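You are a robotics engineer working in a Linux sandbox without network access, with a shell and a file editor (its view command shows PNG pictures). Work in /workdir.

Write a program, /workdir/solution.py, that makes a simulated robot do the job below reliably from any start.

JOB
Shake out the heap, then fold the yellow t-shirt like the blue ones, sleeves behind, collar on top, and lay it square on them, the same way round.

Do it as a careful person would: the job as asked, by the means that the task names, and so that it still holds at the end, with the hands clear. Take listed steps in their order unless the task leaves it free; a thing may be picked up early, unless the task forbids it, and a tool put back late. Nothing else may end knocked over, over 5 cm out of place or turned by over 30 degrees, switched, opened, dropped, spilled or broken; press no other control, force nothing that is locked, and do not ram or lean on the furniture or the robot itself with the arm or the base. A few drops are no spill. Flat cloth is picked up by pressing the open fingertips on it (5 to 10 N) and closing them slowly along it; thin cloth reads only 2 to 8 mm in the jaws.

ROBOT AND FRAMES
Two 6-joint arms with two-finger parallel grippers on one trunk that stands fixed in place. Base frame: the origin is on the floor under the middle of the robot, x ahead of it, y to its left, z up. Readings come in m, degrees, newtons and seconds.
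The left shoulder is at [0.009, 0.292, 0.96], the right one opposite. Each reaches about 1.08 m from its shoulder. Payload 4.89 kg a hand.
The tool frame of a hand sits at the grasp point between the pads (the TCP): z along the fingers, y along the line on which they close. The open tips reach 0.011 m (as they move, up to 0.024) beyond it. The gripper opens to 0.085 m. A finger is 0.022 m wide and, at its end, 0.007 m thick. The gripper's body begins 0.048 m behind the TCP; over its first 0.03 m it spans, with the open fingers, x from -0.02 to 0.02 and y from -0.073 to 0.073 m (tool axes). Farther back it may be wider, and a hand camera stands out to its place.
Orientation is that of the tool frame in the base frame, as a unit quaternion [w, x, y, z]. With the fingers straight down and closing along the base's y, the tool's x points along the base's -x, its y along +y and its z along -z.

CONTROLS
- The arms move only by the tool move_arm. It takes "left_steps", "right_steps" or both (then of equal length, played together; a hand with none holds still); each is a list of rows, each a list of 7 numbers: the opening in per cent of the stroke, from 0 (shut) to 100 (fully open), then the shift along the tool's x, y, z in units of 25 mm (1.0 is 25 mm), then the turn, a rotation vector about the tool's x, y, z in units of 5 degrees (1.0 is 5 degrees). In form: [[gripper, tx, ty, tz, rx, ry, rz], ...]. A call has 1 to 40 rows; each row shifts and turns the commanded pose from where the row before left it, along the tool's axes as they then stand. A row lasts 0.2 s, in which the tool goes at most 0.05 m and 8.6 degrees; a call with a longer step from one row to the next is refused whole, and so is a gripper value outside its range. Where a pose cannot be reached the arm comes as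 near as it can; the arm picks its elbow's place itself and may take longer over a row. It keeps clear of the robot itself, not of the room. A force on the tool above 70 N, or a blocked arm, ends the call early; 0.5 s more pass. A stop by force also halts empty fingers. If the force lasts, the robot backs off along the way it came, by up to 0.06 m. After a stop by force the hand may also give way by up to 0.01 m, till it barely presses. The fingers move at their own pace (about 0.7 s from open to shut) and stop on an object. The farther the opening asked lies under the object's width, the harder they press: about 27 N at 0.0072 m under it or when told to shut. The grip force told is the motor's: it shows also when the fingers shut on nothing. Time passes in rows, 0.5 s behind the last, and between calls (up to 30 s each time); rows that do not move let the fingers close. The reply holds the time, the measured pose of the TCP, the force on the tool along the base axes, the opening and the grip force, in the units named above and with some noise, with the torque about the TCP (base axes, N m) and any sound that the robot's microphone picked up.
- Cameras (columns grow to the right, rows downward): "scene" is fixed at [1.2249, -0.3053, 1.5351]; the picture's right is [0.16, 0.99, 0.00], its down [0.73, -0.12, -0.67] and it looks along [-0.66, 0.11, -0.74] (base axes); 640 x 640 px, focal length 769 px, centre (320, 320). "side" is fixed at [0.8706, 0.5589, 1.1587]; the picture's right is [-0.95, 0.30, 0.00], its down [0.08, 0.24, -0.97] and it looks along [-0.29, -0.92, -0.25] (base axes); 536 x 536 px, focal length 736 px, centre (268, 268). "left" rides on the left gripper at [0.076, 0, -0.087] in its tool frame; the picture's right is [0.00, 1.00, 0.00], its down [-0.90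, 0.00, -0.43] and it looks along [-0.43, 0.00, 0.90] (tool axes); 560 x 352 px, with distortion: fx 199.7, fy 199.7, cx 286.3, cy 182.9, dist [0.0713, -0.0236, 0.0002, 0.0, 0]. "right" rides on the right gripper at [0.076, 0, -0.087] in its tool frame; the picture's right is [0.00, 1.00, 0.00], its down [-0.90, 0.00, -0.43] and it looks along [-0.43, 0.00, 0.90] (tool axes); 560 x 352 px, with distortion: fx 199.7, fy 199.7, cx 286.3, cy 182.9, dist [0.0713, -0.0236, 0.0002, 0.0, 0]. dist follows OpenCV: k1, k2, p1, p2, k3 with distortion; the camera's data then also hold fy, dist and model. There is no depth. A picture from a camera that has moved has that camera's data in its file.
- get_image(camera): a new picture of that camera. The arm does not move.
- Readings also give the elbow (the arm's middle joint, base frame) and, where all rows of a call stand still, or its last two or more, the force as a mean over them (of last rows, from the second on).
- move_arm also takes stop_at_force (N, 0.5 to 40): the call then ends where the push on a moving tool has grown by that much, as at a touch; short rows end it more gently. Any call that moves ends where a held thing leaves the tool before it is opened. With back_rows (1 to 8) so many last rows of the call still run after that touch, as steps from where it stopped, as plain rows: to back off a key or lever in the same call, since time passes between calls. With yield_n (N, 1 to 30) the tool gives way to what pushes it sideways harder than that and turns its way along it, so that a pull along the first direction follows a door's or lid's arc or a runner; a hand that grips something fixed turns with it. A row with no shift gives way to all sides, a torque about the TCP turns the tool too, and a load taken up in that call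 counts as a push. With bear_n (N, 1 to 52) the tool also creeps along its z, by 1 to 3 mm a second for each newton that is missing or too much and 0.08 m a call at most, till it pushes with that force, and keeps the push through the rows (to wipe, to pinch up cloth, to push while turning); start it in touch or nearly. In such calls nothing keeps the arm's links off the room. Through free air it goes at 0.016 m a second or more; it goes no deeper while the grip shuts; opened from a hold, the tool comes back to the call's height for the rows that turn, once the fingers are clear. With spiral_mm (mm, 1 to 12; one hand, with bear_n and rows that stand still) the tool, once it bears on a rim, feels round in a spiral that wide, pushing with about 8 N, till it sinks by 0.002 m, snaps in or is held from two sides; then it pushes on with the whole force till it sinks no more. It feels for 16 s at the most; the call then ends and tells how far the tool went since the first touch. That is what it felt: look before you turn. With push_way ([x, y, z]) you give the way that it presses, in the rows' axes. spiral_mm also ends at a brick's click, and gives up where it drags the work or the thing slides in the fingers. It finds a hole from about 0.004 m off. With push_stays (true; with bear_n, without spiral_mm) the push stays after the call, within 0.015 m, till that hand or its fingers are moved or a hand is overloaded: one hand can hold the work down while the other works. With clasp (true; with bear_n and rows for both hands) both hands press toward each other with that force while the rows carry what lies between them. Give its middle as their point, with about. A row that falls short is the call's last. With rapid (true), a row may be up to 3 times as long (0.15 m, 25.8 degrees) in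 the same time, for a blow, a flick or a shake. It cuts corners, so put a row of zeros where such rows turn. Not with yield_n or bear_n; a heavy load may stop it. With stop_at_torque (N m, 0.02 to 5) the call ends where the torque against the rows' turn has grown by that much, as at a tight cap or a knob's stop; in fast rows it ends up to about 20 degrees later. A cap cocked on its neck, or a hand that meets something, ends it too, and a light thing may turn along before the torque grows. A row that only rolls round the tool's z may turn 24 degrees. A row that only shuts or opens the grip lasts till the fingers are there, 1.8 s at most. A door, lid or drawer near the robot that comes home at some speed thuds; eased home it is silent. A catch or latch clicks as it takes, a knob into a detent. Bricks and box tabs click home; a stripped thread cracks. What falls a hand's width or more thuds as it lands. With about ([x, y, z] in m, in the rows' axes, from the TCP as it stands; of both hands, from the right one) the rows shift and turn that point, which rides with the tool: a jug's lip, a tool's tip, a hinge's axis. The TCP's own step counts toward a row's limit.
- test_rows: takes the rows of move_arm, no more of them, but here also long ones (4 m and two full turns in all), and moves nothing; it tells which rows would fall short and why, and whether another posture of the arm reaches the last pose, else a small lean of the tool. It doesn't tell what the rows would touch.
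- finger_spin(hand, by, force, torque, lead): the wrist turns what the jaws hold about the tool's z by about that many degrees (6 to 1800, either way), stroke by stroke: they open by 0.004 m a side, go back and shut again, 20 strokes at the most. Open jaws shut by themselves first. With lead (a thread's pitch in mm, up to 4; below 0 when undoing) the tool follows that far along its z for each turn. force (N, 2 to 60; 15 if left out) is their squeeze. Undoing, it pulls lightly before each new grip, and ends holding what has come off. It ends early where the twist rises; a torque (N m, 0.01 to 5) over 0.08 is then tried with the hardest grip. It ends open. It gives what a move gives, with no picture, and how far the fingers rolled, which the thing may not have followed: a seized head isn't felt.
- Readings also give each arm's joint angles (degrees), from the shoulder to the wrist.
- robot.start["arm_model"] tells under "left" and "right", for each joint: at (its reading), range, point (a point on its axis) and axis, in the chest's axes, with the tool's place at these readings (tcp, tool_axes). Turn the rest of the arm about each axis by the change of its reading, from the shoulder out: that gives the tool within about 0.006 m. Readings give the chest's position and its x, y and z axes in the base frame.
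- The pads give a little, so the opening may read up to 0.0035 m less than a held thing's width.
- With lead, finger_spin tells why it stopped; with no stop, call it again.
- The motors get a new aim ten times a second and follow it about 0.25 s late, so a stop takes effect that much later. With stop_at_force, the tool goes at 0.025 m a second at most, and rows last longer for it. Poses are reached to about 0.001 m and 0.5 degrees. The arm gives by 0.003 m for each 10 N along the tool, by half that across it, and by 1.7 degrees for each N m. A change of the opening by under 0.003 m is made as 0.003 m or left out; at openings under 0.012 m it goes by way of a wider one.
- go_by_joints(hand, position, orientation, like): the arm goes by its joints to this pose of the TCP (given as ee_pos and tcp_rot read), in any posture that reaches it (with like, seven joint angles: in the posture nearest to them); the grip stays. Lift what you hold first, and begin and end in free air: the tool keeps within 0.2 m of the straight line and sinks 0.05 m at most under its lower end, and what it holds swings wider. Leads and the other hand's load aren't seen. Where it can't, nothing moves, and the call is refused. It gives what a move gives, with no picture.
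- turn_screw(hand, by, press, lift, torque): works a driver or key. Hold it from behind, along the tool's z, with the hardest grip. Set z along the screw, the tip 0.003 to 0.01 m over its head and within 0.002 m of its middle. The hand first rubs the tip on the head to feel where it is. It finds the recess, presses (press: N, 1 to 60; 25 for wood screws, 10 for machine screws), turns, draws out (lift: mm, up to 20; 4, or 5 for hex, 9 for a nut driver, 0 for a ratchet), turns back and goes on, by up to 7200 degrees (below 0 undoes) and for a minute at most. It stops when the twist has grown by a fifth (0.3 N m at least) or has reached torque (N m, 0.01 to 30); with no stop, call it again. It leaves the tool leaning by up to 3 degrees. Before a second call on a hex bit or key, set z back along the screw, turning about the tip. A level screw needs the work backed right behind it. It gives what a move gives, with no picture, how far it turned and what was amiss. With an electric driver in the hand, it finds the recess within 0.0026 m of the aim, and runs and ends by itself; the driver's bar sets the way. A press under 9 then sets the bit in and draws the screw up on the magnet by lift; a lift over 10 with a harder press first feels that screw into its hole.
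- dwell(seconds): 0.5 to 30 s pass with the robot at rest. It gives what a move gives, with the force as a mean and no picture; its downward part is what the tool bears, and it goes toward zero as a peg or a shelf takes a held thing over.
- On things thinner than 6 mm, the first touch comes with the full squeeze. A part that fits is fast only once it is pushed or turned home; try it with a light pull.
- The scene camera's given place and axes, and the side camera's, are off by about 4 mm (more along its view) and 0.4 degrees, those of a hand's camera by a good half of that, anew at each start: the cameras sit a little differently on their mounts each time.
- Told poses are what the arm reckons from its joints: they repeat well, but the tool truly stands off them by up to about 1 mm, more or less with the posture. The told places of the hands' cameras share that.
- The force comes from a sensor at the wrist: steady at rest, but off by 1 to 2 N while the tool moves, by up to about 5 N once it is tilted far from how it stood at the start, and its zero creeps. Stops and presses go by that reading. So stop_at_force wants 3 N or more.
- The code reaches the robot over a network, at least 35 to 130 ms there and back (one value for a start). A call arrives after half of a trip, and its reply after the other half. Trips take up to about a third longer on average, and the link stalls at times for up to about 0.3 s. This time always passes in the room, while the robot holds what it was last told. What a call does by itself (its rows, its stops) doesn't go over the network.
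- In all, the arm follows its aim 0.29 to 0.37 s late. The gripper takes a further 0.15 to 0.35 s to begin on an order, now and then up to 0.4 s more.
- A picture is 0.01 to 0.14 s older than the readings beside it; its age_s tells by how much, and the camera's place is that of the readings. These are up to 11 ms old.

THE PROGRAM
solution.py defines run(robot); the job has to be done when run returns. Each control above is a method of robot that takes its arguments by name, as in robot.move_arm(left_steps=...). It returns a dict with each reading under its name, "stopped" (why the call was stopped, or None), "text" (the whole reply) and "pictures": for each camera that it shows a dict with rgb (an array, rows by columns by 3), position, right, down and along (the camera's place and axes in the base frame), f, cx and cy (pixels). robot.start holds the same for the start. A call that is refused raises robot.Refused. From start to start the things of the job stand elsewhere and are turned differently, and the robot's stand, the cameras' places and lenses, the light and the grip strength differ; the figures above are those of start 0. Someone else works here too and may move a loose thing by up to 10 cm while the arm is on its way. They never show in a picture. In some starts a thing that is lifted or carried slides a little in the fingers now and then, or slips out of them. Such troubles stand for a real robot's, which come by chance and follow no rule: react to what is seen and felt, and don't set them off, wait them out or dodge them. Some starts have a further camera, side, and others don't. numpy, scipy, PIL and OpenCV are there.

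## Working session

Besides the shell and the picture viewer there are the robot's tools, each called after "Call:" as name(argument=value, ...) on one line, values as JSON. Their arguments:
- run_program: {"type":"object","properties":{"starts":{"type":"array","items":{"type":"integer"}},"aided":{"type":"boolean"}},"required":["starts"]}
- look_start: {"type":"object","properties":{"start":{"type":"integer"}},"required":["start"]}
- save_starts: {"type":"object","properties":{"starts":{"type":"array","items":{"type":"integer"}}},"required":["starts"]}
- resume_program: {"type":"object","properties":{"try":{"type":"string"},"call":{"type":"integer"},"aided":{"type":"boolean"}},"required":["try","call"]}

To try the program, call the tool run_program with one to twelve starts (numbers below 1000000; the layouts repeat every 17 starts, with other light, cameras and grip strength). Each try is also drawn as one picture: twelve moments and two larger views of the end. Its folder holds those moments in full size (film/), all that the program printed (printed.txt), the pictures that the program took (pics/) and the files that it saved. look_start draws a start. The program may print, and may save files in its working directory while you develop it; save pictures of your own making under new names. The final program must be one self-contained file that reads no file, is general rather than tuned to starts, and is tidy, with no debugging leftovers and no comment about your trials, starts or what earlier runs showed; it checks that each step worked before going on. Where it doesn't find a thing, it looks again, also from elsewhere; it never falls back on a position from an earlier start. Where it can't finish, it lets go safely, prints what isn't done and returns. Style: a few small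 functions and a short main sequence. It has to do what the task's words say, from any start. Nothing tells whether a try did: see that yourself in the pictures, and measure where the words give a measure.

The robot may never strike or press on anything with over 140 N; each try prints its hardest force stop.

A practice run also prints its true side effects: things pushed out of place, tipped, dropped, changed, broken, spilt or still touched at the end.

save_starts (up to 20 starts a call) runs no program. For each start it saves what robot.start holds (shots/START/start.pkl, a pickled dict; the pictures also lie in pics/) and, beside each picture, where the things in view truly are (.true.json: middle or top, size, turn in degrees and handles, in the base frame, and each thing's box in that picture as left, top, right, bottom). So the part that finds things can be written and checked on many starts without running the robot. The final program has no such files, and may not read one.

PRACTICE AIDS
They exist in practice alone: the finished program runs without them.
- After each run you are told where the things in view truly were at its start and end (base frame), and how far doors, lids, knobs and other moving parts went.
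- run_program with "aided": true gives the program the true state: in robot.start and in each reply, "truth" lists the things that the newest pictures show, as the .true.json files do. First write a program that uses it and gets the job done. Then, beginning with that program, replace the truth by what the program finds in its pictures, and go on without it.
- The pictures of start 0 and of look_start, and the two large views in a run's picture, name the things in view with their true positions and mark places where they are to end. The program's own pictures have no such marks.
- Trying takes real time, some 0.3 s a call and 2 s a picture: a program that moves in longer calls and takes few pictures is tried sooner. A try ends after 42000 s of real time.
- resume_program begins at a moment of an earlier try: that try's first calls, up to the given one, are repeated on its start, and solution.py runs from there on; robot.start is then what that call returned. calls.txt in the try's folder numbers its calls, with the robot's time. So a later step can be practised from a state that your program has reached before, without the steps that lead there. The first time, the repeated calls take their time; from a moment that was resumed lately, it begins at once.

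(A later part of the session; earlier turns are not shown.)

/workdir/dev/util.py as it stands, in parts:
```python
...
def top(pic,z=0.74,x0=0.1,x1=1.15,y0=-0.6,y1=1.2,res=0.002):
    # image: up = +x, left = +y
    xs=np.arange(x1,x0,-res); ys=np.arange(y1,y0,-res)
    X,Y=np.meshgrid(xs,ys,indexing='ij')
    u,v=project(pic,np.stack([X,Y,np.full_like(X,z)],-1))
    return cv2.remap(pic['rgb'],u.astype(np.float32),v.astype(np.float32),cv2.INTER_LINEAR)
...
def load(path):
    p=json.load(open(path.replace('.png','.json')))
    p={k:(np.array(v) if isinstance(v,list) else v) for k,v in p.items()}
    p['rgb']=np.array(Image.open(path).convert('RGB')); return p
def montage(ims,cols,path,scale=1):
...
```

View /tmp/a.png

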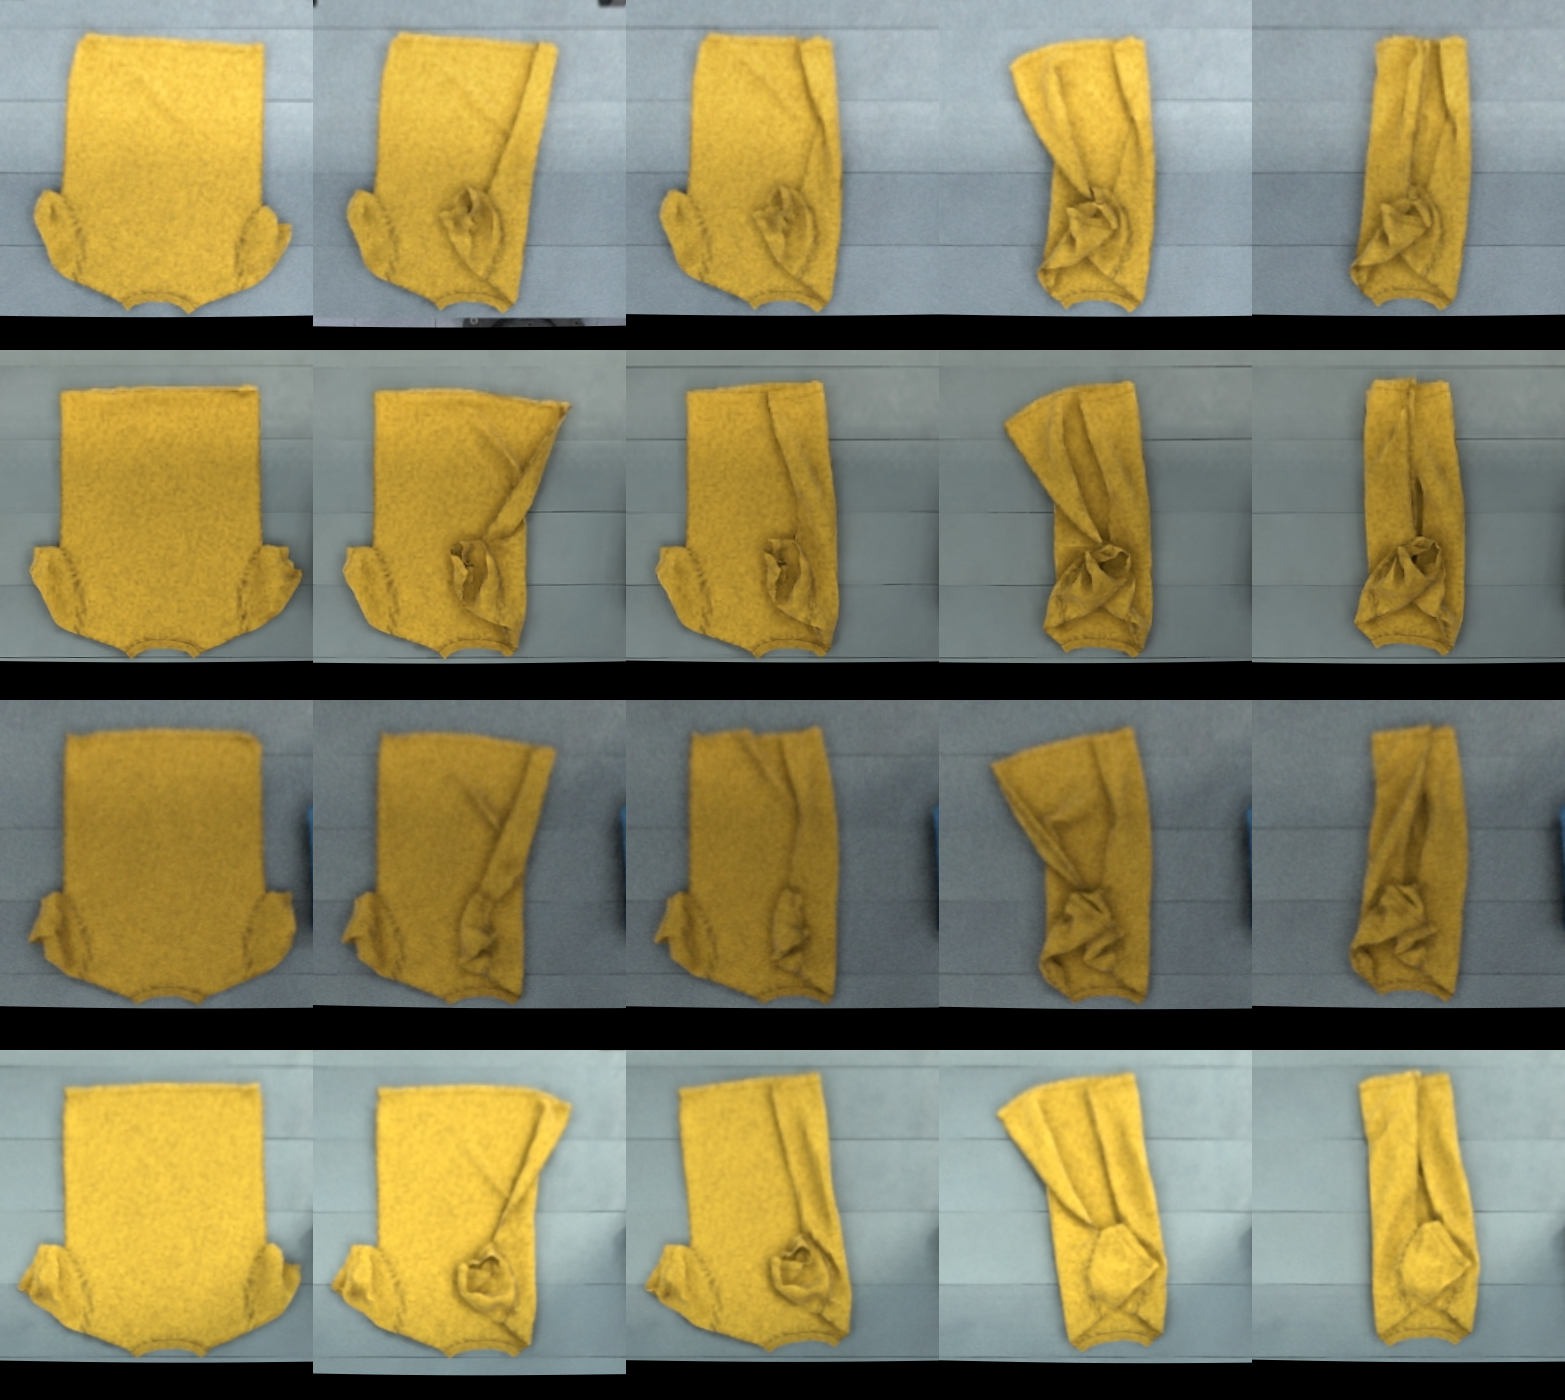

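```bash
cd /workdir/runs; for r in 035*; do printf "%-18s" $r; awk 'NF>3{printf ($4=="get_image")?"i":"."} END{print ""}' $r/calls.txt; done; cd ../dev; python - <<'E'
import glob,json,os
from util import *
ims=[]
for s in (320054,3390):
    fs=sorted(glob.glob(f'/workdir/runs/035_start{s}/pics/*.png'))
    P=[(f,os.path.basename(f)[4:-4],json.load(open(f[:-3]+'json'))['position'],int(os.path.basename(f)[:3])) for f in fs]
    high=[p for p in P if p[1]=='left' and p[2][2]>1.25 and p[3]>20]
    keep=[p for p,q in zip(high,high[1:]+[None]) if q is None or q[3]-p[3]>4]
    y=high[-1][2][1]; print(s,[p[3] for p in keep])
    row=[top(load(p[0]),0.745,0.26,0.86,y-0.27,y+0.27,0.0027) for p in keep][:8]
    ims+=row+[0*row[0]]*(8-len(row))
montage(ims,8,'/tmp/a.png')
E
cmp final_035.py ../solution.py && echo same
```

```text
035_start149302   .ii.i.i.i.ii.ii..........i.ii.........i.i.i.....i.i.....i.i.i.i.i.....i.i.....i.i.i.i.i.ii....ii.ii.ii...i.i.ii....ii....i
035_start320054   .ii.i.i.i.ii.ii..........i.ii.........i.i.i.i.....i.i.i.....i.i.i.i.i.i.i.i.i.....i.i.....i.i.i.i.i.i.....i.ii.....ii.ii.ii...i.i.ii....ii....i
035_start3390     .ii.i.i.i.i.ii.ii..........i.ii.........i.i.i.i.....i.i.i.....i.i.i.i.i.i.i.i.i.....i.i.i.....i.i.i.i.i.i.i.ii....ii.ii.ii...i.i.ii....ii....i
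035_start416166   .ii.i.i.i.ii.ii..........i.ii.........i.i.i.....i.i.....i.i.i.i.i.i.i.....i.i.....i.i.i.i.i.ii....ii.ii.ii...i.i.ii....ii....i
035_start426599   .ii.i.i.i.ii.ii..........i.ii.........i.i.i.....i.i.....i.i.i.i.i.....i.i.....i.i.i.i.i.ii....ii.ii.ii...i.i.ii....ii....i
035_start430647   .ii.i.i.i.ii.ii..........i.ii.........i.i.i.....i.i.i.....i.i.i.i.i......i.i.....i.i.i.i.i.ii....ii.ii.ii...i.i.ii....ii....i
035_start488305   .ii.i.i.i.ii.ii..........i.ii.........i.i.i.i.....i.i.....i.i.i.i.i.....i.i.i.....i.i.i.i.i.ii....ii.ii.ii...i.i.ii....ii....i
035_start512136   .ii.i.i.i.ii.ii..........i.ii.........i.i.i.i.....i.i.i.....i.i.i.i.i.....i.i.....i.i.i.i.i.ii....ii.ii.ii...i.i.ii....ii....i
035_start524290   .ii.i.i.i.ii.ii..........i.ii.........i.i.i......i.i.....i.i.i.i.i.....i.i.....i.i.i.i.i.ii....ii.ii.ii...i.i.ii....ii....i
035_start559775   .ii.i.i.i.ii.ii..........i.ii.........i.i.i.i.....i.i.....i.i.i.i.i.....i.i.....i.i.i.i.....i.ii.....ii.ii.ii...i.i.ii....ii....i
035_start764597   .ii.i.i.i.ii.ii..........i.ii.........i.i.i.i.....i.i.i.....i.i.i.i.i.....i.i.....i.i.i.i.i.ii.....ii.ii.ii...i.i.ii....ii....i
035_start925801   .ii.i.i.i.ii.ii..........i.ii.........i.i.i.....i.i.i.....i.i.i.i.i.....i.i.....i.i.i.i.i.ii....ii.ii.ii...i.i.ii....ii....i
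320054 [33, 54, 67, 93, 103, 123, 130]
3390 [36, 57, 70, 96, 107, 130]
same
```

View /tmp/a.png

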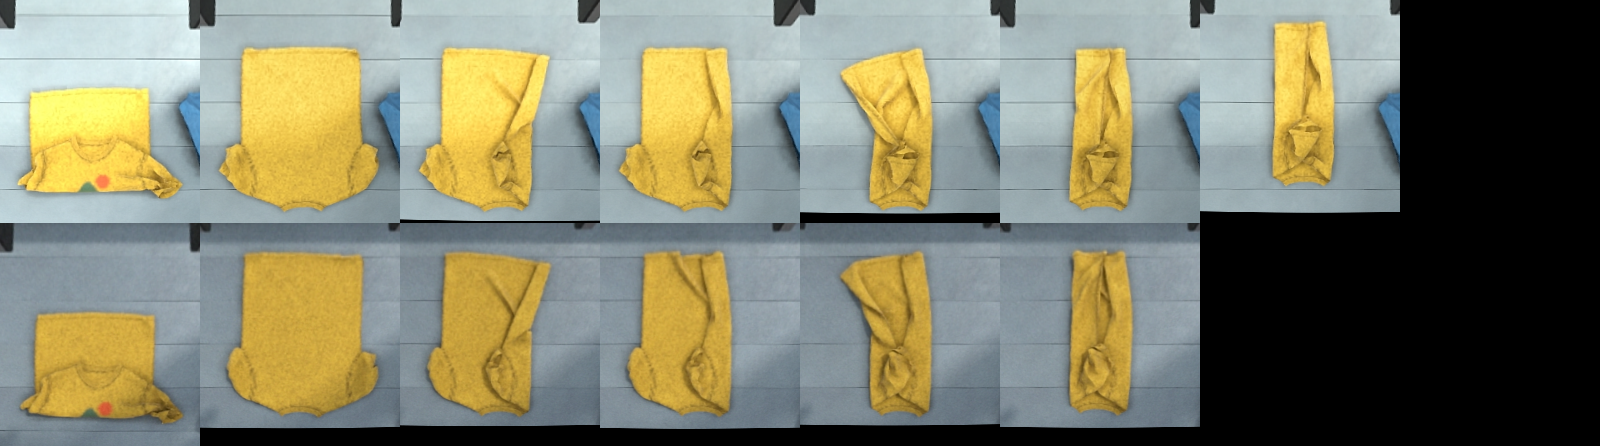

